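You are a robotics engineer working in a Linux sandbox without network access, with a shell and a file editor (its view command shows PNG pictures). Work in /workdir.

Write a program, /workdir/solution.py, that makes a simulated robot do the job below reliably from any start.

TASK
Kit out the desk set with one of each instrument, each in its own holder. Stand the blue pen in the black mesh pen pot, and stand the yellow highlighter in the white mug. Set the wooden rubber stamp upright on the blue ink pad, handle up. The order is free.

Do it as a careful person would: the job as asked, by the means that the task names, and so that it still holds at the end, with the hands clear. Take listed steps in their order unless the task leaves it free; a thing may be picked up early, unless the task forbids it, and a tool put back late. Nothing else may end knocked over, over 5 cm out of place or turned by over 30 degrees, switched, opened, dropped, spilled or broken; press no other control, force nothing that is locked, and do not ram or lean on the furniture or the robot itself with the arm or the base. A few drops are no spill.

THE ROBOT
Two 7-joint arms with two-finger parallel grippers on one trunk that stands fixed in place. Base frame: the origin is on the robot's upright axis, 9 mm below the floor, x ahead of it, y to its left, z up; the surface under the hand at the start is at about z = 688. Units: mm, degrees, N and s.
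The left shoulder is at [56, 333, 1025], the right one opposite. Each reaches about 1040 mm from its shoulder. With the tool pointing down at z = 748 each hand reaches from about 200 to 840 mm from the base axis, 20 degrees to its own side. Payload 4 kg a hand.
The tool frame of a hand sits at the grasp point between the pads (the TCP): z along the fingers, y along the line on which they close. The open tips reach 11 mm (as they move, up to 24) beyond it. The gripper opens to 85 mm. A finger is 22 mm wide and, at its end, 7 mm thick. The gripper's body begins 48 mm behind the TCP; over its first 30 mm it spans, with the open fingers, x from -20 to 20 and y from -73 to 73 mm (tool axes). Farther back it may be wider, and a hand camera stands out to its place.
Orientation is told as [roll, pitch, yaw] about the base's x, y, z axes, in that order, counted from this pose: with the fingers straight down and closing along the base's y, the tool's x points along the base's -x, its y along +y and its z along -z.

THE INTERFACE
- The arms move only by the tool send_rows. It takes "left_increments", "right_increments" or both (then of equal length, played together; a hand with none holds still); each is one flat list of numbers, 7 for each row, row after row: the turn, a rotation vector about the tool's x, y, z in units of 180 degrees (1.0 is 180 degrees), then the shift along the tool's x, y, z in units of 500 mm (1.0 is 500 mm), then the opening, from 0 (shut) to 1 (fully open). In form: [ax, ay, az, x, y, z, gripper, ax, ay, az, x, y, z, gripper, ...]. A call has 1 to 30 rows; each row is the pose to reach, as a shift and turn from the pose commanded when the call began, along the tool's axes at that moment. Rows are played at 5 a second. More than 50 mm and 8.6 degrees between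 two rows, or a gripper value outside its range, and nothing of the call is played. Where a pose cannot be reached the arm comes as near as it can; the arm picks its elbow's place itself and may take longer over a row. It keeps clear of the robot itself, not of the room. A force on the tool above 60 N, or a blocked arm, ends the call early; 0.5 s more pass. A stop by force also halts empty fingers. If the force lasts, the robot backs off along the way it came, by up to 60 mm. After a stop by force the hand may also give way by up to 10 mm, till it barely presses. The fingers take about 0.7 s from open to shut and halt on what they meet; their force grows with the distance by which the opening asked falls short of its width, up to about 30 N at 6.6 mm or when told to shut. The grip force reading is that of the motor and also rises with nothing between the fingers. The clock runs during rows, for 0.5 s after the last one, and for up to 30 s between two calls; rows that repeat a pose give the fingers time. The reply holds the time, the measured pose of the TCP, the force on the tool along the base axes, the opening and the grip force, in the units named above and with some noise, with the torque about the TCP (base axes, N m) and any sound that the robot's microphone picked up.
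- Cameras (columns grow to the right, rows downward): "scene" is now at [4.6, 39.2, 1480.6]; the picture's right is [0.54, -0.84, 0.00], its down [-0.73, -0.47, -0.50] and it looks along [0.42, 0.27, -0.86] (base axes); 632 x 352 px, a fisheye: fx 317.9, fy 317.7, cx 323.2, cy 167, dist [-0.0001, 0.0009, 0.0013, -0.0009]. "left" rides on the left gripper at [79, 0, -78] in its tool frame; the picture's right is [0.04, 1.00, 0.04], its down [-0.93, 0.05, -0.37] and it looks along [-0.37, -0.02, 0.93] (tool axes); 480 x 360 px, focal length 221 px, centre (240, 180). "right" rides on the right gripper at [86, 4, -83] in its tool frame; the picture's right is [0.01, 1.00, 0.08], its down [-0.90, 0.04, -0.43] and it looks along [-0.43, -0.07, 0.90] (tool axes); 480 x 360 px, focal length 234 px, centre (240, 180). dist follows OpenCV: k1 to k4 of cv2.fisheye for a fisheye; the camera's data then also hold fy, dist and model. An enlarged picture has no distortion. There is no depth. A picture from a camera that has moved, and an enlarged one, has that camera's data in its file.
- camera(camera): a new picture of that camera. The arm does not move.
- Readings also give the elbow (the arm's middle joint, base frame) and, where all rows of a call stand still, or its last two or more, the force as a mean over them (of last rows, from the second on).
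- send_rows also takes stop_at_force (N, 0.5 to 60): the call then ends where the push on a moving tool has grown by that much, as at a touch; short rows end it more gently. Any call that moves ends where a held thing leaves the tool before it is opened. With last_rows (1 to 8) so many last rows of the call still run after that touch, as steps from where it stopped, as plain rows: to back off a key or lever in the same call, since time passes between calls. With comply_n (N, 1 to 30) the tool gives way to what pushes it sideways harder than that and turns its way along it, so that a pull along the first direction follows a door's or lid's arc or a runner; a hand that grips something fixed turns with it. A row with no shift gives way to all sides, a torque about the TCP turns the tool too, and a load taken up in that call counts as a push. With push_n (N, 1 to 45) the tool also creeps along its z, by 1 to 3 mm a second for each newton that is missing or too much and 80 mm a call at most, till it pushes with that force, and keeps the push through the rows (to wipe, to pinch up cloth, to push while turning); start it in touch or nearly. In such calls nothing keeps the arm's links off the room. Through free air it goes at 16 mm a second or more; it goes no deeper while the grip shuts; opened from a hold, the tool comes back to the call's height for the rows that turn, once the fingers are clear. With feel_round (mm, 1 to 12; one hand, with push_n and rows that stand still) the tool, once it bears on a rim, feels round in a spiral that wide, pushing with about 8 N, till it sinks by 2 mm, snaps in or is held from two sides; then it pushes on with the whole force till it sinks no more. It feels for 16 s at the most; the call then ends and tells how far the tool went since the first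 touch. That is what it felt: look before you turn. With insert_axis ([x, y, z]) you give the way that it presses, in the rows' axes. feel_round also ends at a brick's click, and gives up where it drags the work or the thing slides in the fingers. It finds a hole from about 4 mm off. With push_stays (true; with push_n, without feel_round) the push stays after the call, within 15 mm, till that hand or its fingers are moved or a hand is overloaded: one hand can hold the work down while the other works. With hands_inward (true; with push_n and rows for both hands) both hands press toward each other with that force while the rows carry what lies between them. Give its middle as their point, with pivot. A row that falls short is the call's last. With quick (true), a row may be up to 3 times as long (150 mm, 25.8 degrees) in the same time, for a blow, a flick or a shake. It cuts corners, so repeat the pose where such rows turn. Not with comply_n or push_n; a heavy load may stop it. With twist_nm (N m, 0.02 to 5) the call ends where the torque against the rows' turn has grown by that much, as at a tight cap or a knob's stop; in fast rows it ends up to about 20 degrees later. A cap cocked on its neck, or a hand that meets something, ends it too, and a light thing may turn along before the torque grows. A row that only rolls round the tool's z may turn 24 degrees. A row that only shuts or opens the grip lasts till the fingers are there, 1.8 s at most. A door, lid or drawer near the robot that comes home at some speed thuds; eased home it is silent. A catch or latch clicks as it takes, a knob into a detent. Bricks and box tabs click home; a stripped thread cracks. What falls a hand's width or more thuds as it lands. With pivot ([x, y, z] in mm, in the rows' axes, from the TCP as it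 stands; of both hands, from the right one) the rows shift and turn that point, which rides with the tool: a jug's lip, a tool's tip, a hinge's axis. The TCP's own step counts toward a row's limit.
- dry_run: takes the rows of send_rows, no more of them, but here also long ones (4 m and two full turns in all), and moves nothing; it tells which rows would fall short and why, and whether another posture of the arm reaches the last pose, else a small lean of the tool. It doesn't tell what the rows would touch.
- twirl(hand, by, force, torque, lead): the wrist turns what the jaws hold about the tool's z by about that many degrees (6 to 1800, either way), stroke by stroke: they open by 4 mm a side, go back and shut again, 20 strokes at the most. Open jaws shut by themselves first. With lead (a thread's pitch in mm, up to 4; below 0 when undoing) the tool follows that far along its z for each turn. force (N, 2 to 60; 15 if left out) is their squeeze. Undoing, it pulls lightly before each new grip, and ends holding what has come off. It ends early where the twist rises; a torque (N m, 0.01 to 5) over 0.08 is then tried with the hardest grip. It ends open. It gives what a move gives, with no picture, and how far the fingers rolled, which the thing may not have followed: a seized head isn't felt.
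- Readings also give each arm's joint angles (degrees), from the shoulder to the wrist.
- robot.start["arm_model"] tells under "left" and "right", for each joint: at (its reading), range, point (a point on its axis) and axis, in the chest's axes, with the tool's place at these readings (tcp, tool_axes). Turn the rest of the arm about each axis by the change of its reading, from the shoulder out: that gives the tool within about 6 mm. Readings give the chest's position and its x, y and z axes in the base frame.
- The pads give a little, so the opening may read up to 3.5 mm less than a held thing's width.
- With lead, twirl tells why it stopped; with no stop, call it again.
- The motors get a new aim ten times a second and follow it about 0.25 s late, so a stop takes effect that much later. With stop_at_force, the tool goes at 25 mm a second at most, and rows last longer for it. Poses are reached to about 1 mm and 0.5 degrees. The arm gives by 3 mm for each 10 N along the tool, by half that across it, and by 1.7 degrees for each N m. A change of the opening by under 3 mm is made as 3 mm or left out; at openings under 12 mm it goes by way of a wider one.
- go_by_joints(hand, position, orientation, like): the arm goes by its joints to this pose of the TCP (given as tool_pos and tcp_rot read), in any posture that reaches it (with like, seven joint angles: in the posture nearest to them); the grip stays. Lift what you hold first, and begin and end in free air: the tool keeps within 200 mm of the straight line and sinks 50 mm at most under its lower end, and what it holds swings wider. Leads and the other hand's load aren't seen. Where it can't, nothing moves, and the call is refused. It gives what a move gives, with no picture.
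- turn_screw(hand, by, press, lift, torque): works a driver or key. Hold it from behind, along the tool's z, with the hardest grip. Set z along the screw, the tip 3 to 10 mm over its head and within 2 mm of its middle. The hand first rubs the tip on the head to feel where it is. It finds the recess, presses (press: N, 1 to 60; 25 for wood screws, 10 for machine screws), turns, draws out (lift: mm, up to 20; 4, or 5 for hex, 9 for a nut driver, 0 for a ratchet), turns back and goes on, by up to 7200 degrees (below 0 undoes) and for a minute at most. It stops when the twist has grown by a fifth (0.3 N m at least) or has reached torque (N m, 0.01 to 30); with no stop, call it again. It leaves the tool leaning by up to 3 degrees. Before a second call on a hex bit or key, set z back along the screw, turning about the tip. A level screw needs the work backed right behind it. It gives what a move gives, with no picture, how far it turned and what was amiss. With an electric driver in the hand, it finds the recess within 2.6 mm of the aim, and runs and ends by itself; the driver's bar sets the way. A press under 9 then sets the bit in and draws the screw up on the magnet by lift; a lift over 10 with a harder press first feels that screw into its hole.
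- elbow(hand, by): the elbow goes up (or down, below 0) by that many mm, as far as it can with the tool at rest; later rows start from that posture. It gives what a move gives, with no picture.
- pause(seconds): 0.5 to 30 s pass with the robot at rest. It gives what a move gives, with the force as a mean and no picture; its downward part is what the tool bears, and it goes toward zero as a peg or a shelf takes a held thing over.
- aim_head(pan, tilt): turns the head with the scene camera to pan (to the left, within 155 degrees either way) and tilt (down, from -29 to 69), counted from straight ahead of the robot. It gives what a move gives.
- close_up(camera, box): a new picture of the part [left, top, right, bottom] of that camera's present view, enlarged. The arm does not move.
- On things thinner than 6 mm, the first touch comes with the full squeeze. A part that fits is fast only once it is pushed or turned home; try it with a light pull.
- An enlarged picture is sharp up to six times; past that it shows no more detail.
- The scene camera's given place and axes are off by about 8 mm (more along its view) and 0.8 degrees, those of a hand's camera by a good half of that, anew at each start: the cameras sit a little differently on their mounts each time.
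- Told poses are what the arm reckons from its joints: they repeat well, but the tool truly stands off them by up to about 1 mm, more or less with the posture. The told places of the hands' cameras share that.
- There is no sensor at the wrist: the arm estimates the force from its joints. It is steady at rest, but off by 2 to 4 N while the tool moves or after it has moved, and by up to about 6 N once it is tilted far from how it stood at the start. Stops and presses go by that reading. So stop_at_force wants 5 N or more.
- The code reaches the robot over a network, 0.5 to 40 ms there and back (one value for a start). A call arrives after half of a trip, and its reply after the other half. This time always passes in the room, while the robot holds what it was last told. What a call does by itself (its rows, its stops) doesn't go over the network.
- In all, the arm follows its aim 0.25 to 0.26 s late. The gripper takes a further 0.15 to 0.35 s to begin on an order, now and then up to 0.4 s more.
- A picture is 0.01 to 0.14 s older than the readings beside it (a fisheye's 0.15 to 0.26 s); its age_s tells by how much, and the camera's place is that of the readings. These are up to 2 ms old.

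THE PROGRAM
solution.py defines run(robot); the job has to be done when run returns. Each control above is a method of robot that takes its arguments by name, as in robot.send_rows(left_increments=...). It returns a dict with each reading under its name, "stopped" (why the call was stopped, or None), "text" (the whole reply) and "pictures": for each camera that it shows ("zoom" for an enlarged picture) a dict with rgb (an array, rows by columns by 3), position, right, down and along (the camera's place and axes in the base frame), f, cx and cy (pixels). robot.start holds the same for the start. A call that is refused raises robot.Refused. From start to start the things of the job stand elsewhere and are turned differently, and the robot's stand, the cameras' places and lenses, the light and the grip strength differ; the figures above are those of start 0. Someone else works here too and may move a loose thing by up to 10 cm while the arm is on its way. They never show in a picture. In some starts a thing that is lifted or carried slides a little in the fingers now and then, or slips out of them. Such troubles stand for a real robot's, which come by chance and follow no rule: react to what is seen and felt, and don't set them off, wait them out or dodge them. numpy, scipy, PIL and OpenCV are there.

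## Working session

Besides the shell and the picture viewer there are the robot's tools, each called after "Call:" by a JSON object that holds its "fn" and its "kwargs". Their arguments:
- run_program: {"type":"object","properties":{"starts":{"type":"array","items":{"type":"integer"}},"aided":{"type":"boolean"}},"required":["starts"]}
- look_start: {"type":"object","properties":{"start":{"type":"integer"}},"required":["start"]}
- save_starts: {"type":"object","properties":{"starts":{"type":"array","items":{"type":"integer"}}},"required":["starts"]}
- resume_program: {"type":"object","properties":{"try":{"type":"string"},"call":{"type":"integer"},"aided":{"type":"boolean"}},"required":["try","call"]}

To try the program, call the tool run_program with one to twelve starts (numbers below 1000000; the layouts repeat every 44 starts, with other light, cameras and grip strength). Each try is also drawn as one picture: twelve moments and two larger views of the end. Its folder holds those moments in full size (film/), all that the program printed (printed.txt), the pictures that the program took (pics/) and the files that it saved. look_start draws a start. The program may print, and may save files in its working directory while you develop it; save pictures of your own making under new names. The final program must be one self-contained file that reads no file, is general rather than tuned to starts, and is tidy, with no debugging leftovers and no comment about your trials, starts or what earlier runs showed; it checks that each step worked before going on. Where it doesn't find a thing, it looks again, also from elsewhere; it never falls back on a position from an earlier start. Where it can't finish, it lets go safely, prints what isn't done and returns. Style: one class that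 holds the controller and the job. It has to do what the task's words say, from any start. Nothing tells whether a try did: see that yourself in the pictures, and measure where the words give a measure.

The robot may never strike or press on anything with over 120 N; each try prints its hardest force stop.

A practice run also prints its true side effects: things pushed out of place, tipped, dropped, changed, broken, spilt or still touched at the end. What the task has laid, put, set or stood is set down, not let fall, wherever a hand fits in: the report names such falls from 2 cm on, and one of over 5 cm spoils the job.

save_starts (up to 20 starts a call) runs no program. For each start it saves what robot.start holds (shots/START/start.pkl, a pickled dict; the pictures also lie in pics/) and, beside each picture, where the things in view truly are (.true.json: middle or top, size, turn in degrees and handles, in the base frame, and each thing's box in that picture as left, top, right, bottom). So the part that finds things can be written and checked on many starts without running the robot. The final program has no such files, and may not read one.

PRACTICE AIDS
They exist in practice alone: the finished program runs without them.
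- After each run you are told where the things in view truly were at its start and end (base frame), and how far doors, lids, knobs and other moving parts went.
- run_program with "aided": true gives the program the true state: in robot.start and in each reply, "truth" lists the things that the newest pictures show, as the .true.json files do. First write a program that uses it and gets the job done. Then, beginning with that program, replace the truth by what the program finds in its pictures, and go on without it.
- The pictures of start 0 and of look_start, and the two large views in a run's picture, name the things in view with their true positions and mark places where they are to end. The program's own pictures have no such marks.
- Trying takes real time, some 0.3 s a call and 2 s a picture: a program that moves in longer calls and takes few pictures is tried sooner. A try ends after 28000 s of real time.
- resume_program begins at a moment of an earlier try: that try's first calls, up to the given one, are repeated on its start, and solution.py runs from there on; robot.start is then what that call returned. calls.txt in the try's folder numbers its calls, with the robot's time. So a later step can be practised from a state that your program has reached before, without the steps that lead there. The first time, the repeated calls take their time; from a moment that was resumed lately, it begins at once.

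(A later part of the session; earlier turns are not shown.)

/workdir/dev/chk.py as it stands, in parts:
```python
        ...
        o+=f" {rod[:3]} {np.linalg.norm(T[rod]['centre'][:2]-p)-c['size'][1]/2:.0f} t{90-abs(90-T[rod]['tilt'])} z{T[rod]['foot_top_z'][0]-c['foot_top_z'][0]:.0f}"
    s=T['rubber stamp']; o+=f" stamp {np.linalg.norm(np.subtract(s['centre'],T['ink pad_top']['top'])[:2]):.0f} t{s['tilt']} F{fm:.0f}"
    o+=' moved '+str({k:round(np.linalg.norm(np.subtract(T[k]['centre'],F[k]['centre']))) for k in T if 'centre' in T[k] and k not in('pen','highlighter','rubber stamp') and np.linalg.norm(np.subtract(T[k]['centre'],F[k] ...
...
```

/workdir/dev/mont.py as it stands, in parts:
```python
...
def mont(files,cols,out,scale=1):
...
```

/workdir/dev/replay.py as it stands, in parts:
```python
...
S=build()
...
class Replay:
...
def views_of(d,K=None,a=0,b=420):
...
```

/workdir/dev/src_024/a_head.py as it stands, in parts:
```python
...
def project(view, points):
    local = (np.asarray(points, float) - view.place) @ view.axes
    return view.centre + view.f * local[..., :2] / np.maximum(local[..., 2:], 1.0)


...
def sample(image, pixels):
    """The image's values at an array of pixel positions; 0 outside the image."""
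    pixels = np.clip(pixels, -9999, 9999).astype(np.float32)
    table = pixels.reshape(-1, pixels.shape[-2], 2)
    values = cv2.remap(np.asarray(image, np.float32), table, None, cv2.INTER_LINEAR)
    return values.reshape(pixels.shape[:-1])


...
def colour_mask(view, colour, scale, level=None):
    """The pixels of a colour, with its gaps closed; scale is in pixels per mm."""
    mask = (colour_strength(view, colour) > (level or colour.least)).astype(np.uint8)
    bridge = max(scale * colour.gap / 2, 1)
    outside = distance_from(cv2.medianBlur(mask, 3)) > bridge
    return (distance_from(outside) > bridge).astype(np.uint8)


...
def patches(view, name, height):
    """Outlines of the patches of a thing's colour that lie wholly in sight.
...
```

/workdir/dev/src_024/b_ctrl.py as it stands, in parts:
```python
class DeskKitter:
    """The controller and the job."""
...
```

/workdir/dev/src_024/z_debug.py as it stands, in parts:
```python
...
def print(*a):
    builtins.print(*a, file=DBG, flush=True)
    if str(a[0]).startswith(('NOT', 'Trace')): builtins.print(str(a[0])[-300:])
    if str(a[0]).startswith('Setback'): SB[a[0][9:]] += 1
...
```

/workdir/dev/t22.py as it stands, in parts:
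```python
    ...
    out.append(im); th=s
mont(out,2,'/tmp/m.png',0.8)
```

Call:
{"fn": "run_program", "kwargs": {"starts": [88,89,90,91,92,93,94,95,96,97,98,99], "aided": true}}

```text
start 88: the program ran to its end; ended at 328 s after 325 calls; force stops 0; side effects: none; picture: runs/025_start88/film.png
truly, at the start (base frame, mm): pen middle [371.0, 320.0, 692.0], turned 170.0 degrees; pen pot middle [382.0, 142.0, 735.0], turned 90.0 degrees; highlighter middle [363.0, -180.0, 696.0], turned 175.0 degrees; mug middle [484.0, 151.0, 737.0], turned 92.0 degrees; rubber stamp middle [483.0, 344.0, 724.0], turned 106.0 degrees; ink pad top [475.0, -6.0, 704.0], turned 91.0 degrees; surface cleaner trigger middle [449.0, 720.0, 897.0], turned to -0.0 degrees (shut 0.0, open 20.0); out tray middle [441.0, 58.0, 718.0], turned -179.0 degrees; ink pad middle [443.0, -7.0, 699.0], turned 91.0 degrees
truly, at the end (base frame, mm): pen middle [372.0, 120.0, 757.0], turned 54.0 degrees; pen pot middle [382.0, 141.0, 735.0], turned 90.0 degrees; highlighter middle [499.0, 146.0, 756.0], turned 43.0 degrees; mug middle [484.0, 151.0, 737.0], turned 92.0 degrees; rubber stamp middle [475.0, -5.0, 740.0], turned 93.0 degrees; ink pad top [475.0, -6.0, 704.0], turned 91.0 degrees
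truly, parts that move: surface cleaner trigger turns from 0 (shut) to 20 (open) degrees: -0 at the start, -0 to -0 on the way, -0 at the end; middle stationery cupboard door turns from 0 (shut) to 108 (open) degrees: 0 at the start, 0 to 0 on the way, 0 at the end; right stationery cupboard door turns from 0 (shut) to 108 (open) degrees: 0 at the start, 0 to 0 on the way, 0 at the end

start 89: the program ran to its end; ended at 352 s after 334 calls; force stops 0; side effects: none; picture: runs/025_start89/film.png
truly, at the start (base frame, mm): pen middle [482.0, 376.0, 704.0], turned -40.0 degrees; pen pot middle [503.0, 106.0, 752.0], turned 81.0 degrees; highlighter middle [581.0, -399.0, 707.0], turned 133.0 degrees; mug middle [613.0, 97.0, 749.0], turned 81.0 degrees; rubber stamp middle [666.0, 235.0, 736.0], turned -136.0 degrees; ink pad top [571.0, -66.0, 715.0], turned 81.0 degrees; ink pad middle [539.0, -61.0, 710.0], turned 81.0 degrees; out tray middle [549.0, 8.0, 731.0], turned 171.0 degrees; sponge middle [492.0, 481.0, 714.0]
truly, at the end (base frame, mm): pen middle [490.0, 84.0, 777.0], turned -117.0 degrees; pen pot middle [503.0, 106.0, 752.0], turned 81.0 degrees; highlighter middle [629.0, 73.0, 769.0], turned -18.0 degrees; mug middle [613.0, 97.0, 749.0], turned 81.0 degrees; rubber stamp middle [571.0, -66.0, 753.0], turned -99.0 degrees; ink pad top [571.0, -66.0, 715.0], turned 81.0 degrees
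truly, parts that move: surface cleaner trigger turns from 0 (shut) to 20 (open) degrees: -0 at the start, -0 to -0 on the way, -0 at the end; right stationery cupboard door turns from 0 (shut) to 108 (open) degrees: 0 at the start, 0 to 0 on the way, 0 at the end; left stationery cupboard door turns from 0 (shut) to 108 (open) degrees: 0 at the start, 0 to 0 on the way, 0 at the end

start 90: the program ran to its end; ended at 388 s after 354 calls; force stops 0; side effects: none; picture: runs/025_start90/film.png
truly, at the start (base frame, mm): pen middle [479.0, 365.0, 781.0], turned 139.0 degrees; pen pot middle [493.0, 13.0, 831.0], turned 94.0 degrees; highlighter middle [496.0, -377.0, 784.0], turned -44.0 degrees; mug middle [612.0, 30.0, 830.0], turned 94.0 degrees; rubber stamp middle [663.0, 198.0, 817.0], turned 148.0 degrees; ink pad top [610.0, -153.0, 796.0], turned 94.0 degrees; out tray middle [565.0, -80.0, 811.0], turned -176.0 degrees
truly, at the end (base frame, mm): pen middle [488.0, -13.0, 857.0], turned 76.0 degrees; pen pot middle [493.0, 13.0, 831.0], turned 94.0 degrees; highlighter middle [631.0, -1.0, 852.0], turned -39.0 degrees; mug middle [612.0, 30.0, 830.0], turned 94.0 degrees; rubber stamp middle [610.0, -154.0, 838.0], turned 94.0 degrees; ink pad top [610.0, -153.0, 796.0], turned 94.0 degrees; surface cleaner trigger middle [503.0, 768.0, 1018.0], turned to -0.0 degrees (shut 0.0, open 20.0); surface cleaner middle [522.0, 733.0, 921.0], turned -61.0 degrees
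truly, parts that move: surface cleaner trigger turns from 0 (shut) to 20 (open) degrees: -0 at the start, -0 to -0 on the way, -0 at the end; right stationery cupboard door turns from 0 (shut) to 108 (open) degrees: 0 at the start, 0 to 0 on the way, 0 at the end
{'the pen is no longer where it was': 1}

start 91: the program ran to its end; ended at 305 s after 323 calls; force stops 0; side effects: none; picture: runs/025_start91/film.png
truly, at the start (base frame, mm): pen middle [486.0, 99.0, 767.0], turned -139.0 degrees; pen pot middle [440.0, -261.0, 818.0], turned 68.0 degrees; highlighter middle [557.0, -688.0, 771.0], turned 139.0 degrees; mug middle [550.0, -298.0, 815.0], turned 68.0 degrees; rubber stamp middle [658.0, -79.0, 803.0], turned -90.0 degrees; ink pad top [470.0, -455.0, 780.0], turned 68.0 degrees; out tray middle [462.0, -373.0, 796.0], turned 158.0 degrees; ink pad middle [434.0, -441.0, 774.0], turned 68.0 degrees
truly, at the end (base frame, mm): pen middle [467.0, -268.0, 845.0], turned 166.0 degrees; pen pot middle [440.0, -261.0, 818.0], turned 68.0 degrees; highlighter middle [541.0, -298.0, 835.0], turned 88.0 degrees; mug middle [550.0, -298.0, 815.0], turned 68.0 degrees; rubber stamp middle [470.0, -455.0, 821.0], turned -111.0 degrees; ink pad top [470.0, -455.0, 780.0], turned 68.0 degrees; surface cleaner middle [540.0, 554.0, 903.0], turned -128.0 degrees
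truly, parts that move: surface cleaner trigger turns from 0 (shut) to 20 (open) degrees: -0 at the start, -0 to -0 on the way, -0 at the end

start 92: the program ran to its end; ended at 522 s after 453 calls; force stops 0; side effects: none; picture: runs/025_start92/film.png
truly, at the start (base frame, mm): pen middle [655.0, 304.0, 766.0], turned -28.0 degrees; pen pot middle [604.0, 19.0, 817.0], turned 83.0 degrees; highlighter middle [410.0, -505.0, 769.0], turned 130.0 degrees; mug middle [727.0, 10.0, 811.0], turned 83.0 degrees; rubber stamp middle [840.0, 422.0, 801.0], turned 84.0 degrees; ink pad top [684.0, -171.0, 780.0], turned 83.0 degrees; out tray middle [659.0, -89.0, 797.0], turned 173.0 degrees; ink pad middle [650.0, -167.0, 773.0], turned 83.0 degrees
truly, at the end (base frame, mm): pen middle [631.0, 25.0, 843.0], turned -161.0 degrees; pen pot middle [604.0, 19.0, 817.0], turned 83.0 degrees; highlighter middle [734.0, 8.0, 830.0], turned -122.0 degrees; mug middle [727.0, 11.0, 811.0], turned 83.0 degrees; rubber stamp middle [686.0, -172.0, 821.0], turned 83.0 degrees; ink pad top [685.0, -171.0, 780.0], turned 83.0 degrees; surface cleaner trigger middle [650.0, 670.0, 997.0], turned to -0.0 degrees (shut 0.0, open 20.0); surface cleaner middle [642.0, 632.0, 902.0], turned -101.0 degrees; magazine file middle [595.0, -695.0, 915.0], turned -108.0 degrees
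truly, parts that move: surface cleaner trigger turns from 0 (shut) to 20 (open) degrees: -0 at the start, -0 to -0 on the way, -0 at the end; right stationery cupboard door turns from 0 (shut) to 108 (open) degrees: 0 at the start, 0 to 0 on the way, 0 at the end
{'the highlighter has slipped from the fingers': 2, 'the pen has slipped from the fingers': 1}

start 93: the program ran to its end; ended at 341 s after 330 calls; force stops 0; side effects: none; picture: runs/025_start93/film.png
truly, at the start (base frame, mm): pen middle [553.0, 285.0, 708.0], turned 157.0 degrees; pen pot middle [398.0, 33.0, 754.0], turned 99.0 degrees; highlighter middle [459.0, -315.0, 712.0], turned -169.0 degrees; mug middle [509.0, 58.0, 755.0], turned 99.0 degrees; rubber stamp middle [326.0, 368.0, 741.0], turned 120.0 degrees; ink pad top [518.0, -115.0, 720.0], turned 99.0 degrees; out tray middle [474.0, -49.0, 737.0], turned -171.0 degrees; ink pad middle [485.0, -120.0, 715.0], turned 99.0 degrees; surface cleaner trigger middle [470.0, 638.0, 920.0], turned to -0.0 degrees (shut 0.0, open 20.0); sponge middle [352.0, 474.0, 719.0]; surface cleaner middle [496.0, 614.0, 833.0], turned -43.0 degrees
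truly, at the end (base frame, mm): pen middle [418.0, 48.0, 777.0], turned 38.0 degrees; pen pot middle [398.0, 34.0, 754.0], turned 99.0 degrees; highlighter middle [521.0, 58.0, 775.0], turned 61.0 degrees; mug middle [509.0, 58.0, 754.0], turned 99.0 degrees; rubber stamp middle [517.0, -114.0, 757.0], turned 99.0 degrees; ink pad top [518.0, -115.0, 720.0], turned 99.0 degrees; surface cleaner trigger middle [470.0, 638.0, 920.0], turned to -0.0 degrees (shut 0.0, open 20.0)
truly, parts that move: surface cleaner trigger turns from 0 (shut) to 20 (open) degrees: -0 at the start, -0 to -0 on the way, -0 at the end; left stationery cupboard door turns from 0 (shut) to 108 (open) degrees: 0 at the start, 0 to 0 on the way, 0 at the end; right stationery cupboard door turns from 0 (shut) to 108 (open) degrees: 0 at the start, 0 to 0 on the way, 0 at the end

start 94: the program ran to its end; ended at 342 s after 333 calls; force stops 0; side effects: none; picture: runs/025_start94/film.png
truly, at the start (base frame, mm): pen middle [468.0, 173.0, 694.0], turned -166.0 degrees; pen pot middle [497.0, -21.0, 739.0], turned 91.0 degrees; highlighter middle [453.0, -355.0, 697.0], turned -173.0 degrees; mug middle [598.0, -14.0, 736.0], turned 92.0 degrees; rubber stamp middle [613.0, 189.0, 726.0], turned 86.0 degrees; ink pad top [585.0, -170.0, 706.0], turned 90.0 degrees
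truly, at the end (base frame, mm): pen middle [514.0, -5.0, 762.0], turned -129.0 degrees; pen pot middle [497.0, -21.0, 739.0], turned 91.0 degrees; highlighter middle [602.0, -33.0, 749.0], turned 144.0 degrees; mug middle [598.0, -14.0, 736.0], turned 92.0 degrees; rubber stamp middle [585.0, -169.0, 743.0], turned 89.0 degrees; ink pad top [585.0, -170.0, 706.0], turned 90.0 degrees; surface cleaner trigger middle [587.0, 512.0, 904.0], turned to -0.0 degrees (shut 0.0, open 20.0)
truly, parts that move: surface cleaner trigger turns from 0 (shut) to 20 (open) degrees: -0 at the start, -0 to -0 on the way, -0 at the end; right stationery cupboard door turns from 0 (shut) to 108 (open) degrees: 0 at the start, 0 to 0 on the way, 0 at the end; left stationery cupboard door turns from 0 (shut) to 108 (open) degrees: 0 at the start, 0 to 0 on the way, 0 at the end

start 95: the program ran to its end; ended at 316 s after 327 calls; force stops 0; side effects: none; picture: runs/025_start95/film.png
truly, at the start (base frame, mm): pen middle [337.0, 248.0, 685.0], turned 167.0 degrees; pen pot middle [363.0, 66.0, 729.0], turned 91.0 degrees; highlighter middle [347.0, -280.0, 688.0], turned 176.0 degrees; mug middle [469.0, 71.0, 727.0], turned 92.0 degrees; rubber stamp middle [457.0, 235.0, 717.0], turned 110.0 degrees; ink pad top [458.0, -88.0, 697.0], turned 92.0 degrees
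truly, at the end (base frame, mm): pen middle [380.0, 49.0, 751.0], turned 143.0 degrees; pen pot middle [364.0, 65.0, 729.0], turned 91.0 degrees; highlighter middle [483.0, 43.0, 745.0], turned 138.0 degrees; mug middle [469.0, 70.0, 727.0], turned 92.0 degrees; rubber stamp middle [456.0, -88.0, 733.0], turned 89.0 degrees; ink pad top [458.0, -88.0, 697.0], turned 92.0 degrees
truly, parts that move: surface cleaner trigger turns from 0 (shut) to 20 (open) degrees: -0 at the start, -0 to -0 on the way, -0 at the end; right stationery cupboard door turns from 0 (shut) to 108 (open) degrees: 0 at the start, 0 to 0 on the way, 0 at the end; middle stationery cupboard door turns from 0 (shut) to 108 (open) degrees: 0 at the start, 0 to 0 on the way, 0 at the end; left stationery cupboard door turns from 0 (shut) to 108 (open) degrees: 0 at the start, 0 to 0 on the way, 0 at the end

start 96: the program ran to its end; ended at 346 s after 336 calls; force stops 0; side effects: none; picture: runs/025_start96/film.png
truly, at the start (base frame, mm): pen middle [422.0, 311.0, 682.0], turned 171.0 degrees; pen pot middle [452.0, 143.0, 727.0], turned 92.0 degrees; highlighter middle [431.0, -193.0, 686.0], turned 172.0 degrees; mug middle [556.0, 153.0, 725.0], turned 95.0 degrees; rubber stamp middle [576.0, 338.0, 714.0], turned 87.0 degrees; ink pad top [550.0, -5.0, 695.0], turned 92.0 degrees
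truly, at the end (base frame, mm): pen middle [458.0, 165.0, 750.0], turned -106.0 degrees; pen pot middle [452.0, 143.0, 727.0], turned 92.0 degrees; highlighter middle [573.0, 147.0, 744.0], turned 29.0 degrees; mug middle [556.0, 153.0, 725.0], turned 95.0 degrees; rubber stamp middle [548.0, -5.0, 731.0], turned 90.0 degrees; ink pad top [550.0, -5.0, 695.0], turned 92.0 degrees; surface cleaner trigger middle [495.0, 676.0, 889.0], turned to -0.0 degrees (shut 0.0, open 20.0)
truly, parts that move: surface cleaner trigger turns from 0 (shut) to 20 (open) degrees: -0 at the start, -0 to -0 on the way, -0 at the end; right stationery cupboard door turns from 0 (shut) to 108 (open) degrees: 0 at the start, 0 to 0 on the way, 0 at the end; middle stationery cupboard door turns from 0 (shut) to 108 (open) degrees: 0 at the start, 0 to 0 on the way, 0 at the end

start 97: the program ran to its end; ended at 392 s after 354 calls; force stops 0; side effects: none; picture: runs/025_start97/film.png
truly, at the start (base frame, mm): pen middle [407.0, 260.0, 768.0], turned -55.0 degrees; pen pot middle [409.0, -103.0, 822.0], turned 88.0 degrees; highlighter middle [565.0, -558.0, 771.0], turned -131.0 degrees; mug middle [530.0, -99.0, 817.0], turned 88.0 degrees; rubber stamp middle [589.0, 262.0, 803.0], turned -152.0 degrees; ink pad top [505.0, -283.0, 780.0], turned 88.0 degrees; out tray middle [471.0, -204.0, 798.0], turned 178.0 degrees; ink pad middle [468.0, -281.0, 774.0], turned 88.0 degrees
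truly, at the end (base frame, mm): pen middle [430.0, -126.0, 851.0], turned -50.0 degrees; pen pot middle [409.0, -103.0, 822.0], turned 88.0 degrees; highlighter middle [530.0, -96.0, 839.0], turned 84.0 degrees; mug middle [530.0, -99.0, 817.0], turned 88.0 degrees; rubber stamp middle [505.0, -287.0, 821.0], turned 86.0 degrees; ink pad top [505.0, -283.0, 780.0], turned 88.0 degrees; surface cleaner trigger middle [373.0, 627.0, 999.0], turned to -0.0 degrees (shut 0.0, open 20.0); surface cleaner middle [407.0, 608.0, 904.0], turned -29.0 degrees
truly, parts that move: surface cleaner trigger turns from 0 (shut) to 20 (open) degrees: -0 at the start, -0 to -0 on the way, -0 at the end
{'the highlighter is no longer where it was': 1}

start 98: the program ran to its end; ended at 369 s after 333 calls; force stops 0; side effects: none; picture: runs/025_start98/film.png
truly, at the start (base frame, mm): pen middle [336.0, 335.0, 774.0], turned 0.0 degrees; pen pot middle [429.0, -40.0, 823.0], turned 86.0 degrees; highlighter middle [401.0, -527.0, 778.0], turned -112.0 degrees; mug middle [545.0, -39.0, 823.0], turned 86.0 degrees; rubber stamp middle [548.0, 404.0, 811.0], turned -118.0 degrees; ink pad top [519.0, -215.0, 788.0], turned 86.0 degrees; out tray middle [486.0, -139.0, 804.0], turned 176.0 degrees; ink pad middle [482.0, -212.0, 782.0], turned 86.0 degrees
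truly, at the end (base frame, mm): pen middle [415.0, -62.0, 847.0], turned -116.0 degrees; pen pot middle [429.0, -40.0, 823.0], turned 86.0 degrees; highlighter middle [562.0, -68.0, 845.0], turned 152.0 degrees; mug middle [545.0, -39.0, 823.0], turned 86.0 degrees; rubber stamp middle [518.0, -214.0, 829.0], turned 85.0 degrees; ink pad top [519.0, -215.0, 788.0], turned 86.0 degrees; surface cleaner trigger middle [383.0, 612.0, 1009.0], turned to -0.0 degrees (shut 0.0, open 20.0); surface cleaner middle [419.0, 599.0, 913.0], turned -20.0 degrees; sponge middle [385.0, 487.0, 787.0]
truly, parts that move: surface cleaner trigger turns from 0 (shut) to 20 (open) degrees: -0 at the start, -0 to -0 on the way, -0 at the end; right stationery cupboard door turns from 0 (shut) to 108 (open) degrees: 0 at the start, 0 to 0 on the way, 0 at the end; left stationery cupboard door turns from 0 (shut) to 108 (open) degrees: 0 at the start, 0 to 0 on the way, 0 at the end

start 99: the program ran to its end; ended at 505 s after 440 calls; force stops 0; side effects: none; picture: runs/025_start99/film.png
truly, at the start (base frame, mm): pen middle [506.0, 156.0, 795.0], turned 150.0 degrees; pen pot middle [477.0, -38.0, 846.0], turned 96.0 degrees; highlighter middle [425.0, -424.0, 798.0], turned -93.0 degrees; mug middle [601.0, -17.0, 843.0], turned 96.0 degrees; rubber stamp middle [487.0, 418.0, 832.0], turned -161.0 degrees; ink pad top [603.0, -208.0, 811.0], turned 96.0 degrees; sponge middle [410.0, 370.0, 807.0]
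truly, at the end (base frame, mm): pen middle [470.0, -11.0, 872.0], turned 104.0 degrees; pen pot middle [477.0, -38.0, 846.0], turned 96.0 degrees; highlighter middle [620.0, -47.0, 863.0], turned -26.0 degrees; mug middle [601.0, -17.0, 843.0], turned 96.0 degrees; rubber stamp middle [600.0, -206.0, 852.0], turned 97.0 degrees; ink pad top [603.0, -208.0, 811.0], turned 96.0 degrees; surface cleaner trigger middle [525.0, 566.0, 1031.0], turned to -0.0 degrees (shut 0.0, open 20.0); surface cleaner middle [558.0, 545.0, 934.0], turned -32.0 degrees; sponge middle [410.0, 370.0, 807.0]
truly, parts that move: surface cleaner trigger turns from 0 (shut) to 20 (open) degrees: -0 at the start, -0 to -0 on the way, -0 at the end
{'the stamp is no longer where it was': 1, 'the highlighter has slipped from the fingers': 1, 'the highlighter is no longer where it was': 1}
```

```bash
cd /workdir && python3 dev/chk.py 025; grep -B3 -A2 'no longer' runs/025_start99/dbg.txt | cut -c1-170
```

```text
025_start88 pen -12 t79 z3 hig -18 t76 z7 stamp 1 t0 F4 moved {} hold err 8 NONE 0 aside 0 nudge 0 ref 0 done 3
025_start89 pen -15 t78 z4 hig -18 t76 z7 stamp 0 t0 F5 moved {} hold err 3 NONE 0 aside 0 nudge 0 ref 0 done 3
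025_start90 pen -16 t78 z3 hig -21 t76 z7 stamp 1 t0 F6 moved {} hold err 4 NONE 0 aside 0 nudge 0 ref 0 done 3
025_start91 pen -15 t79 z3 hig -22 t70 z7 stamp 0 t0 F4 moved {} hold err 4 NONE 1 aside 0 nudge 0 ref 0 done 3
025_start92 pen -15 t78 z3 hig -20 t73 z5 stamp 1 t0 F7 moved {} hold err 3 NONE 0 aside 0 nudge 0 ref 2 done 3
025_start93 pen -14 t76 z2 hig -18 t76 z7 stamp 1 t0 F4 moved {} hold err 4 NONE 0 aside 0 nudge 0 ref 0 done 3
025_start94 pen -15 t76 z3 hig -32 t58 z5 stamp 1 t0 F5 moved {} hold err 4 NONE 0 aside 0 nudge 0 ref 0 done 3
025_start95 pen -14 t78 z2 hig -18 t75 z5 stamp 2 t0 F4 moved {} hold err 3 NONE 0 aside 0 nudge 0 ref 0 done 3
025_start96 pen -15 t77 z2 hig -16 t77 z6 stamp 2 t0 F4 moved {} hold err 3 NONE 0 aside 0 nudge 0 ref 0 done 3
025_start97 pen -14 t83 z4 hig -18 t76 z7 stamp 4 t0 F7 moved {} hold err 49 NONE 0 aside 0 nudge 0 ref 0 done 3
025_start98 pen -14 t77 z4 hig -20 t77 z7 stamp 1 t0 F4 moved {} hold err 3 NONE 0 aside 0 nudge 0 ref 0 done 3
025_start99 pen -14 t79 z4 hig -19 t76 z7 stamp 4 t0 F4 moved {} hold err 4 NONE 0 aside 0 nudge 0 ref 0 done 3
#124 t109 survey(15.1s) {'height': np.float64(793.7034297285823), 'yaw': np.float64(5.5), 'front': np.float64(308.0), 'back': np.float64(800.0)} tray [ 555.6 -131.6  793.
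#124 t109 plan(0.9s) stamp right cost 18.2 gripcost 2.9 pitch -35 open 55 aside False q [ 64.  63.   0.  31.  14.  53. -24.]
#131 t129 follow(0.0s) stamp [487.7 418.5 835. ] yaw 19 zz 1.00 sz 83 m 0.92 ERR [0.7 0.5 3. ] dyaw -180 tilt 0
Setback: the stamp is no longer where it was
#147 t152 find_loose(0.4s) stamp [485.5 416.5 835. ] yaw 19 zz 1.00 sz 83 m 0.77 ERR [-1.5 -1.5  3. ] dyaw -180 tilt 0
#147 t152 plan(0.8s) stamp right cost 18.5 gripcost 2.9 pitch -35 open 55 aside False q [60. 61.  0. 36.  0. 48. -0.]
--
#264 t284 plan(1.5s) highlighter right cost 30.3 gripcost 1.5 pitch 49 open 38 aside False q [-44.  39.   0.  96. 149. -77. -33.]
#270 t301 follow(0.0s) highlighter [ 424.9 -414.2  801.8] yaw -93 zz 1.00 sz 121 m 0.93 ERR [-0.1 -1.2  2.8] dyaw -0 tilt 0
#272 t303 follow(0.0s) highlighter [ 425.2 -414.6  801.8] yaw -93 zz 1.00 sz 121 m 0.93 ERR [ 0.2 -1.6  2.8] dyaw -0 tilt 0
Setback: the highlighter is no longer where it was
   posture off [14.5 -0.4 14.3  0.3  0.2 -0.2 -0.4] [-42.7  -1.    0.2 106.2 -50.1  90.1 101.9]
#301 t355 find_loose(0.2s) highlighter [ 490.  -469.2  801.8] yaw -84 zz 1.00 sz 121 m 0.89 ERR [-1.  -0.2  2.8] dyaw -0 tilt 0
```

Call:
{"fn": "run_program", "kwargs": {"starts": [100,101,102,103,104,105,106,107,108,109,110,111], "aided": true}}

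```text
start 100: the program ran to its end; ended at 409 s after 369 calls; force stops 0; side effects: none; picture: runs/026_start100/film.png
truly, at the start (base frame, mm): pen middle [596.0, 241.0, 670.0], turned 170.0 degrees; pen pot middle [660.0, 85.0, 713.0], turned 96.0 degrees; highlighter middle [652.0, -274.0, 673.0], turned -175.0 degrees; mug middle [752.0, 102.0, 710.0], turned 97.0 degrees; rubber stamp middle [746.0, 304.0, 702.0], turned 115.0 degrees; ink pad top [758.0, -43.0, 682.0], turned 96.0 degrees
truly, at the end (base frame, mm): pen middle [662.0, 107.0, 735.0], turned 87.0 degrees; pen pot middle [659.0, 85.0, 713.0], turned 96.0 degrees; highlighter middle [759.0, 70.0, 728.0], turned -75.0 degrees; mug middle [753.0, 102.0, 710.0], turned 97.0 degrees; rubber stamp middle [758.0, -42.0, 718.0], turned 95.0 degrees; ink pad top [758.0, -43.0, 682.0], turned 96.0 degrees; surface cleaner trigger middle [692.0, 601.0, 873.0], turned to -0.0 degrees (shut 0.0, open 20.0)
truly, parts that move: surface cleaner trigger turns from 0 (shut) to 20 (open) degrees: -0 at the start, -0 to -0 on the way, -0 at the end; middle stationery cupboard door turns from 0 (shut) to 108 (open) degrees: 0 at the start, 0 to 0 on the way, 0 at the end; right stationery cupboard door turns from 0 (shut) to 108 (open) degrees: 0 at the start, 0 to 0 on the way, 0 at the end; left stationery cupboard door turns from 0 (shut) to 108 (open) degrees: 0 at the start, 0 to 0 on the way, 0 at the end
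{'the pen has slipped from the fingers': 1}

start 101: the program ran to its end; ended at 501 s after 456 calls; force stops 0; side effects: none; picture: runs/026_start101/film.png
truly, at the start (base frame, mm): pen middle [350.0, 234.0, 759.0], turned 171.0 degrees; pen pot middle [384.0, 17.0, 806.0], turned 90.0 degrees; highlighter middle [321.0, -356.0, 762.0], turned 170.0 degrees; mug middle [492.0, 24.0, 803.0], turned 90.0 degrees; rubber stamp middle [497.0, 212.0, 794.0], turned 83.0 degrees; ink pad top [481.0, -141.0, 773.0], turned 90.0 degrees; ink pad middle [442.0, -140.0, 766.0], turned 90.0 degrees; out tray middle [442.0, -72.0, 786.0], turned 180.0 degrees; surface cleaner trigger middle [482.0, 581.0, 985.0], turned to -0.0 degrees (shut 0.0, open 20.0)
truly, at the end (base frame, mm): pen middle [402.0, 37.0, 831.0], turned -126.0 degrees; pen pot middle [384.0, 18.0, 806.0], turned 89.0 degrees; highlighter middle [509.0, -2.0, 822.0], turned 148.0 degrees; mug middle [492.0, 24.0, 803.0], turned 90.0 degrees; rubber stamp middle [476.0, -138.0, 813.0], turned 88.0 degrees; ink pad top [481.0, -141.0, 773.0], turned 90.0 degrees; surface cleaner trigger middle [482.0, 581.0, 985.0], turned to -0.0 degrees (shut 0.0, open 20.0); surface cleaner middle [518.0, 567.0, 892.0], turned -21.0 degrees; magazine file middle [456.0, -698.0, 909.0], turned -57.0 degrees
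truly, parts that move: surface cleaner trigger turns from 0 (shut) to 20 (open) degrees: -0 at the start, -0 to -0 on the way, -0 at the end
{'the pen has slipped from the fingers': 3}

start 102: the program ran to its end; ended at 425 s after 377 calls; force stops 0; side effects: none; picture: runs/026_start102/film.png
truly, at the start (base frame, mm): pen middle [654.0, 354.0, 770.0], turned 101.0 degrees; pen pot middle [462.0, 125.0, 821.0], turned 92.0 degrees; highlighter middle [436.0, -444.0, 773.0], turned 48.0 degrees; mug middle [569.0, 137.0, 815.0], turned 92.0 degrees; rubber stamp middle [410.0, 330.0, 805.0], turned -160.0 degrees; ink pad top [563.0, -27.0, 784.0], turned 92.0 degrees; out tray middle [525.0, 40.0, 797.0], turned -178.0 degrees; ink pad middle [528.0, -29.0, 778.0], turned 92.0 degrees; sponge middle [454.0, 513.0, 782.0]
truly, at the end (base frame, mm): pen middle [457.0, 99.0, 848.0], turned 72.0 degrees; pen pot middle [462.0, 125.0, 821.0], turned 92.0 degrees; highlighter middle [569.0, 140.0, 835.0], turned 95.0 degrees; mug middle [569.0, 137.0, 815.0], turned 92.0 degrees; rubber stamp middle [562.0, -29.0, 825.0], turned 94.0 degrees; ink pad top [563.0, -27.0, 784.0], turned 92.0 degrees; surface cleaner trigger middle [513.0, 727.0, 998.0], turned to -0.0 degrees (shut 0.0, open 20.0); magazine file middle [456.0, -655.0, 921.0], turned -93.0 degrees; surface cleaner middle [506.0, 690.0, 905.0], turned -100.0 degrees; sponge middle [454.0, 513.0, 782.0]
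truly, parts that move: surface cleaner trigger turns from 0 (shut) to 20 (open) degrees: -0 at the start, -0 to -0 on the way, -0 at the end; right stationery cupboard door turns from 0 (shut) to 108 (open) degrees: 0 at the start, 0 to 0 on the way, 0 at the end
{'the pen is no longer where it was': 1}

start 103: the program ran to its end; ended at 359 s after 339 calls; force stops 0; side effects: none; picture: runs/026_start103/film.png
truly, at the start (base frame, mm): pen middle [639.0, 237.0, 771.0], turned -167.0 degrees; pen pot middle [469.0, 87.0, 819.0], turned 88.0 degrees; highlighter middle [535.0, -458.0, 775.0], turned -94.0 degrees; mug middle [582.0, 94.0, 824.0], turned 88.0 degrees; rubber stamp middle [720.0, 376.0, 807.0], turned -146.0 degrees; ink pad top [564.0, -79.0, 783.0], turned 88.0 degrees; ink pad middle [525.0, -78.0, 778.0], turned 88.0 degrees; out tray middle [527.0, -7.0, 799.0], turned 178.0 degrees
truly, at the end (base frame, mm): pen middle [465.0, 113.0, 844.0], turned 104.0 degrees; pen pot middle [469.0, 88.0, 819.0], turned 88.0 degrees; highlighter middle [598.0, 90.0, 847.0], turned -134.0 degrees; mug middle [582.0, 94.0, 823.0], turned 88.0 degrees; rubber stamp middle [562.0, -83.0, 825.0], turned 96.0 degrees; ink pad top [564.0, -79.0, 783.0], turned 88.0 degrees; surface cleaner trigger middle [532.0, 603.0, 1004.0], turned to -0.0 degrees (shut 0.0, open 20.0); surface cleaner middle [547.0, 567.0, 908.0], turned -67.0 degrees
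truly, parts that move: surface cleaner trigger turns from 0 (shut) to 20 (open) degrees: -0 at the start, -0 to -0 on the way, -0 at the end

start 104: the program ran to its end; ended at 318 s after 324 calls; force stops 0; side effects: none; picture: runs/026_start104/film.png
truly, at the start (base frame, mm): pen middle [401.0, 154.0, 711.0], turned 157.0 degrees; pen pot middle [395.0, -27.0, 760.0], turned 87.0 degrees; highlighter middle [304.0, -399.0, 714.0], turned 163.0 degrees; mug middle [509.0, -35.0, 753.0], turned 88.0 degrees; rubber stamp middle [519.0, 130.0, 743.0], turned 86.0 degrees; ink pad top [472.0, -202.0, 723.0], turned 83.0 degrees; out tray middle [446.0, -127.0, 740.0], turned 173.0 degrees
truly, at the end (base frame, mm): pen middle [414.0, -45.0, 786.0], turned 138.0 degrees; pen pot middle [395.0, -28.0, 760.0], turned 87.0 degrees; highlighter middle [522.0, -62.0, 771.0], turned 142.0 degrees; mug middle [509.0, -35.0, 753.0], turned 88.0 degrees; rubber stamp middle [477.0, -203.0, 760.0], turned 82.0 degrees; ink pad top [472.0, -202.0, 723.0], turned 83.0 degrees
truly, parts that move: surface cleaner trigger turns from 0 (shut) to 20 (open) degrees: -0 at the start, -0 to -0 on the way, -0 at the end; right stationery cupboard door turns from 0 (shut) to 108 (open) degrees: 0 at the start, 0 to 0 on the way, 0 at the end

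start 105: the program ran to its end; ended at 387 s after 350 calls; force stops 0; side effects: none; picture: runs/026_start105/film.png
truly, at the start (base frame, mm): pen middle [569.0, 150.0, 792.0], turned -111.0 degrees; pen pot middle [429.0, -47.0, 842.0], turned 91.0 degrees; highlighter middle [425.0, -571.0, 795.0], turned 38.0 degrees; mug middle [548.0, -37.0, 841.0], turned 91.0 degrees; rubber stamp middle [452.0, 317.0, 828.0], turned -1.0 degrees; ink pad top [534.0, -219.0, 805.0], turned 91.0 degrees; out tray middle [495.0, -144.0, 822.0], turned -179.0 degrees
truly, at the end (base frame, mm): pen middle [452.0, -33.0, 867.0], turned -138.0 degrees; pen pot middle [429.0, -47.0, 842.0], turned 91.0 degrees; highlighter middle [556.0, -36.0, 863.0], turned -110.0 degrees; mug middle [548.0, -38.0, 841.0], turned 91.0 degrees; rubber stamp middle [532.0, -217.0, 847.0], turned -89.0 degrees; ink pad top [534.0, -219.0, 805.0], turned 91.0 degrees; surface cleaner trigger middle [508.0, 777.0, 1027.0], turned to -0.0 degrees (shut 0.0, open 20.0); magazine file middle [503.0, -640.0, 943.0], turned -50.0 degrees; surface cleaner middle [520.0, 740.0, 931.0], turned -71.0 degrees; sponge middle [431.0, 526.0, 804.0]
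truly, parts that move: surface cleaner trigger turns from 0 (shut) to 20 (open) degrees: -0 at the start, -0 to -0 on the way, -0 at the end; right stationery cupboard door turns from 0 (shut) to 108 (open) degrees: 0 at the start, 0 to 0 on the way, 0 at the end

start 106: the program ran to its end; ended at 471 s after 414 calls; force stops 0; side effects: none; picture: runs/026_start106/film.png
truly, at the start (base frame, mm): pen middle [493.0, 231.0, 767.0], turned -31.0 degrees; pen pot middle [400.0, -5.0, 820.0], turned 92.0 degrees; highlighter middle [369.0, -584.0, 770.0], turned -155.0 degrees; mug middle [515.0, 8.0, 813.0], turned 92.0 degrees; rubber stamp middle [675.0, 204.0, 802.0], turned 54.0 degrees; ink pad top [505.0, -168.0, 781.0], turned 92.0 degrees; out tray middle [466.0, -96.0, 796.0], turned -178.0 degrees
truly, at the end (base frame, mm): pen middle [385.0, 19.0, 848.0], turned -80.0 degrees; pen pot middle [400.0, -4.0, 820.0], turned 92.0 degrees; highlighter middle [529.0, -26.0, 834.0], turned 140.0 degrees; mug middle [515.0, 8.0, 813.0], turned 92.0 degrees; rubber stamp middle [503.0, -167.0, 822.0], turned 90.0 degrees; ink pad top [505.0, -168.0, 781.0], turned 92.0 degrees; surface cleaner trigger middle [560.0, 580.0, 996.0], turned to -0.0 degrees (shut 0.0, open 20.0); surface cleaner middle [597.0, 569.0, 902.0], turned -16.0 degrees
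truly, parts that move: surface cleaner trigger turns from 0 (shut) to 20 (open) degrees: -0 at the start, -0 to -0 on the way, -0 at the end; right stationery cupboard door turns from 0 (shut) to 108 (open) degrees: 0 at the start, 0 to 0 on the way, 0 at the end; left stationery cupboard door turns from 0 (shut) to 108 (open) degrees: 0 at the start, 0 to 0 on the way, 0 at the end
{'the highlighter is no longer where it was': 1, 'the pen has slipped from the fingers': 1}

start 107: the program ran to its end; ended at 350 s after 333 calls; force stops 0; side effects: none; picture: runs/026_start107/film.png
truly, at the start (base frame, mm): pen middle [485.0, 473.0, 749.0], turned 121.0 degrees; pen pot middle [452.0, 108.0, 800.0], turned 105.0 degrees; highlighter middle [582.0, -263.0, 752.0], turned 33.0 degrees; mug middle [559.0, 144.0, 796.0], turned 105.0 degrees; rubber stamp middle [321.0, 293.0, 783.0], turned -168.0 degrees; ink pad top [588.0, -25.0, 762.0], turned 105.0 degrees; out tray middle [535.0, 34.0, 777.0], turned -165.0 degrees; ink pad middle [554.0, -35.0, 756.0], turned 105.0 degrees; sponge middle [361.0, 476.0, 760.0]
truly, at the end (base frame, mm): pen middle [446.0, 79.0, 827.0], turned 76.0 degrees; pen pot middle [452.0, 108.0, 800.0], turned 105.0 degrees; highlighter middle [563.0, 148.0, 817.0], turned -89.0 degrees; mug middle [559.0, 144.0, 796.0], turned 105.0 degrees; rubber stamp middle [584.0, -23.0, 802.0], turned 102.0 degrees; ink pad top [588.0, -25.0, 762.0], turned 105.0 degrees; surface cleaner middle [529.0, 647.0, 882.0], turned -123.0 degrees
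truly, parts that move: surface cleaner trigger turns from 0 (shut) to 20 (open) degrees: -0 at the start, -0 to -0 on the way, -0 at the end; left stationery cupboard door turns from 0 (shut) to 108 (open) degrees: 0 at the start, 0 to 0 on the way, 0 at the end

start 108: the program ran to its end; ended at 383 s after 359 calls; force stops 0; side effects: none; picture: runs/026_start108/film.png
truly, at the start (base frame, mm): pen middle [295.0, 160.0, 706.0], turned 113.0 degrees; pen pot middle [466.0, 12.0, 751.0], turned 94.0 degrees; highlighter middle [350.0, -230.0, 710.0], turned 107.0 degrees; mug middle [573.0, 27.0, 752.0], turned 94.0 degrees; rubber stamp middle [410.0, 159.0, 738.0], turned 123.0 degrees; ink pad top [568.0, -138.0, 718.0], turned 94.0 degrees; surface cleaner trigger middle [416.0, 560.0, 915.0], turned to -0.0 degrees (shut 0.0, open 20.0); out tray middle [530.0, -72.0, 733.0], turned -176.0 degrees; ink pad middle [535.0, -140.0, 713.0], turned 94.0 degrees; sponge middle [376.0, 410.0, 717.0]; surface cleaner middle [426.0, 527.0, 829.0], turned -74.0 degrees
truly, at the end (base frame, mm): pen middle [490.0, 2.0, 775.0], turned 173.0 degrees; pen pot middle [466.0, 12.0, 751.0], turned 93.0 degrees; highlighter middle [574.0, 29.0, 773.0], turned -91.0 degrees; mug middle [573.0, 27.0, 752.0], turned 94.0 degrees; rubber stamp middle [567.0, -140.0, 755.0], turned 96.0 degrees; ink pad top [569.0, -138.0, 718.0], turned 93.0 degrees; surface cleaner trigger middle [416.0, 560.0, 915.0], turned to -0.0 degrees (shut 0.0, open 20.0); surface cleaner middle [426.0, 527.0, 829.0], turned -74.0 degrees
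truly, parts that move: surface cleaner trigger turns from 0 (shut) to 20 (open) degrees: -0 at the start, -0 to -0 on the way, -0 at the end; middle stationery cupboard door turns from 0 (shut) to 108 (open) degrees: 0 at the start, 0 to 0 on the way, 0 at the end
{"something is in the fingers' way at the pen": 1}

start 109: the program ran to its end; ended at 420 s after 402 calls; force stops 0; side effects: none; picture: runs/026_start109/film.png
truly, at the start (base frame, mm): pen middle [442.0, -125.0, 710.0], turned 160.0 degrees; pen pot middle [449.0, -264.0, 759.0], turned 90.0 degrees; highlighter middle [605.0, -599.0, 713.0], turned -39.0 degrees; mug middle [561.0, -256.0, 755.0], turned 90.0 degrees; rubber stamp middle [596.0, 77.0, 742.0], turned -103.0 degrees; ink pad top [545.0, -427.0, 721.0], turned 90.0 degrees; magazine file middle [551.0, -790.0, 865.0], turned -113.0 degrees; ink pad middle [511.0, -428.0, 716.0], turned 90.0 degrees; out tray middle [511.0, -356.0, 738.0], turned -180.0 degrees
truly, at the end (base frame, mm): pen middle [450.0, -292.0, 784.0], turned 92.0 degrees; pen pot middle [449.0, -264.0, 759.0], turned 90.0 degrees; highlighter middle [561.0, -294.0, 775.0], turned 92.0 degrees; mug middle [561.0, -256.0, 755.0], turned 90.0 degrees; rubber stamp middle [543.0, -429.0, 759.0], turned -89.0 degrees; ink pad top [546.0, -427.0, 721.0], turned 90.0 degrees; surface cleaner trigger middle [557.0, 532.0, 921.0], turned to -0.0 degrees (shut 0.0, open 20.0); surface cleaner middle [550.0, 498.0, 834.0], turned -102.0 degrees
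truly, parts that move: surface cleaner trigger turns from 0 (shut) to 20 (open) degrees: -0 at the start, -0 to -0 on the way, -0 at the end; middle stationery cupboard door turns from 0 (shut) to 108 (open) degrees: 0 at the start, 0 to 0 on the way, 0 at the end
{'the pen is no longer where it was': 1}

start 110: the program ran to its end; ended at 73 s after 59 calls; force stops 0; side effects: none; picture: runs/026_start110/film.png
truly, at the start (base frame, mm): pen middle [393.0, 408.0, 773.0], turned 76.0 degrees; pen pot middle [495.0, 158.0, 824.0], turned 73.0 degrees; highlighter middle [327.0, -39.0, 777.0], turned -108.0 degrees; mug middle [604.0, 133.0, 822.0], turned 73.0 degrees; rubber stamp middle [554.0, 434.0, 809.0], turned 89.0 degrees; ink pad top [545.0, -27.0, 785.0], turned 73.0 degrees; surface cleaner trigger middle [560.0, 696.0, 1005.0], turned to -0.0 degrees (shut 0.0, open 20.0); sponge middle [482.0, 486.0, 785.0]; surface cleaner middle [553.0, 658.0, 910.0], turned -100.0 degrees; ink pad middle [506.0, -15.0, 780.0], turned 73.0 degrees; out tray middle [526.0, 53.0, 801.0], turned 163.0 degrees
truly, at the end (base frame, mm): pen middle [393.0, 408.0, 773.0], turned 76.0 degrees; pen pot middle [495.0, 158.0, 824.0], turned 73.0 degrees; highlighter middle [327.0, -39.0, 777.0], turned -108.0 degrees; mug middle [604.0, 133.0, 822.0], turned 73.0 degrees; rubber stamp middle [554.0, 434.0, 809.0], turned 89.0 degrees; ink pad top [545.0, -27.0, 785.0], turned 73.0 degrees; surface cleaner trigger middle [560.0, 696.0, 1005.0], turned to -0.0 degrees (shut 0.0, open 20.0); surface cleaner middle [553.0, 658.0, 910.0], turned -100.0 degrees; sponge middle [482.0, 486.0, 785.0]; magazine file middle [505.0, -772.0, 928.0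], turned -96.0 degrees
truly, parts that move: surface cleaner trigger turns from 0 (shut) to 20 (open) degrees: -0 at the start, -0 to -0 on the way, -0 at the end
NOT DONE: stamp to the ink pad
NOT DONE: highlighter to the mug
NOT DONE: pen to the pen pot
{'the ink pad is nowhere to be seen': 2}

start 111: the program ran to its end; ended at 414 s after 387 calls; force stops 0; side effects: none; picture: runs/026_start111/film.png
truly, at the start (base frame, mm): pen middle [621.0, 322.0, 774.0], turned -6.0 degrees; pen pot middle [579.0, 189.0, 828.0], turned 84.0 degrees; highlighter middle [433.0, -340.0, 777.0], turned -73.0 degrees; mug middle [703.0, 185.0, 824.0], turned 84.0 degrees; rubber stamp middle [884.0, 354.0, 809.0], turned -79.0 degrees; ink pad top [665.0, 0.0, 786.0], turned 84.0 degrees
truly, at the end (base frame, mm): pen middle [602.0, 210.0, 857.0], turned 44.0 degrees; pen pot middle [579.0, 190.0, 828.0], turned 84.0 degrees; highlighter middle [711.0, 146.0, 846.0], turned 117.0 degrees; mug middle [703.0, 185.0, 824.0], turned 84.0 degrees; rubber stamp middle [665.0, 1.0, 827.0], turned -97.0 degrees; ink pad top [665.0, 0.0, 786.0], turned 84.0 degrees; surface cleaner trigger middle [700.0, 685.0, 1006.0], turned to -0.0 degrees (shut 0.0, open 20.0); magazine file middle [626.0, -714.0, 928.0], turned -96.0 degrees
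truly, parts that move: surface cleaner trigger turns from 0 (shut) to 20 (open) degrees: -0 at the start, -0 to -0 on the way, -0 at the end
```

```bash
cd /workdir && python3 dev/chk.py 026_start10 026_start111; cd dev && cat > t23.py <<'E'
from replay import *
d='026_start110'
K=S.DeskKitter(Replay(d)); K,V=views_of(d,K,a=0,b=30); out=[]
for v in V:
    if not v.plain: continue
    T=v.T; o=''
    for n,k,dz in (('ink pad_top','top',0),('magazine file','centre',0),('highlighter','centre',0),('rubber stamp','centre',25),('sponge','centre',14)):
        if n in T:
            p=S.project(v,np.array([T[n][k]])+[0,0,dz])
            if S.sample(v.clear,p)[0]>.9: o+=f" {n[:5]} h{S.sample(v.hue,p)[0]:.0f} c{S.sample(v.chroma,p)[0]:.2f} {v.rgb[int(p[0,1]),int(p[0,0])]}"
    print(v.i,v.camera,len(S.patches(v,S.PAD,500)),o)
    im=v.rgb[...,::-1].copy()
    cv2.drawContours(im,cv2.findContours(S.colour_mask(v,S.BLUE,.2),cv2.RETR_EXTERNAL,cv2.CHAIN_APPROX_NONE)[0],-1,(0,0,255),1); out.append(im)
mont(out[2:6],2,'/tmp/m.png')
E
python3 t23.py
```

```text
026_start100 pen -13 t78 z3 hig -18 t75 z6 stamp 1 t0 F3 moved {} hold err 3 NONE 0 aside 0 nudge 0 ref 0 done 3
026_start101 pen -13 t82 z3 hig -18 t76 z6 stamp 6 t0 F5 moved {} hold err 4 NONE 0 aside 0 nudge 0 ref 0 done 3
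026_start102 pen -16 t86 z3 hig -17 t76 z6 stamp 2 t0 F4 moved {} hold err 5 NONE 1 aside 0 nudge 0 ref 0 done 3
026_start103 pen -15 t78 z3 hig -20 t78 z8 stamp 4 t0 F6 moved {} hold err 4 NONE 0 aside 0 nudge 0 ref 0 done 3
026_start104 pen -16 t78 z3 hig -18 t75 z6 stamp 5 t0 F6 moved {} hold err 9 NONE 0 aside 0 nudge 0 ref 0 done 3
026_start105 pen -15 t78 z3 hig -18 t77 z7 stamp 3 t0 F4 moved {} hold err 3 NONE 0 aside 0 nudge 1 ref 0 done 3
026_start106 pen -17 t86 z3 hig -19 t77 z6 stamp 2 t0 F5 moved {} hold err 7 NONE 0 aside 0 nudge 0 ref 0 done 3
026_start107 pen -13 t79 z4 hig -18 t77 z7 stamp 4 t0 F5 moved {} hold err 5 NONE 0 aside 0 nudge 0 ref 0 done 3
026_start108 pen -12 t81 z3 hig -19 t76 z7 stamp 3 t0 F4 moved {} hold err 4 NONE 0 aside 0 nudge 0 ref 0 done 3
026_start109 pen -13 t81 z2 hig -18 t77 z6 stamp 4 t0 F3 moved {} hold err 4 NONE 0 aside 1 nudge 0 ref 0 done 3
026_start111 pen -15 t81 z4 hig -21 t78 z8 stamp 1 t0 F5 moved {} hold err 4 NONE 0 aside 1 nudge 0 ref 0 done 3
3 left 1  ink p h109 c0.53 [ 55  64 105] rubbe h-70 c0.69 [125  95  47] spong h-153 c0.52 [36 58 43]
4 right 2  ink p h116 c0.65 [42 57 98] highl h-75 c0.66 [176 148  70] rubbe h-70 c0.75 [97 73 29] spong h-149 c0.32 [46 62 48]
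14 left 2  ink p h119 c0.69 [38 52 96] highl h-75 c0.71 [157 124  55] rubbe h-70 c0.74 [137 100  45] spong h-153 c0.51 [38 60 46]
15 right 2  ink p h117 c0.68 [33 48 83] highl h-74 c0.57 [166 142  75]
18 left 1  ink p h118 c0.71 [32 45 87] rubbe h-69 c0.75 [127  92  42] spong h-153 c0.51 [33 53 40]
19 right 1  ink p h115 c0.66 [ 43  59 100] highl h-72 c0.55 [195 168  91]
22 left 2  ink p h114 c0.68 [38 49 93] highl h-76 c0.72 [148 117  54] rubbe h-69 c0.74 [139 100  46] spong h-153 c0.55 [35 57 43]
23 right 1  ink p h115 c0.65 [41 55 95] highl h-73 c0.53 [197 170  96]
26 left 2  ink p h114 c0.63 [42 52 94] highl h-76 c0.73 [154 123  58] rubbe h-69 c0.73 [135  98  44] spong h-152 c0.55 [34 55 40]
27 right 1  ink p h112 c0.62 [ 48  62 104] highl h-74 c0.62 [199 169  82]
30 left 2  ink p h112 c0.56 [ 51  62 106] highl h-76 c0.70 [179 142  69] rubbe h-68 c0.69 [151 112  56] spong h-153 c0.54 [32 53 39]
```

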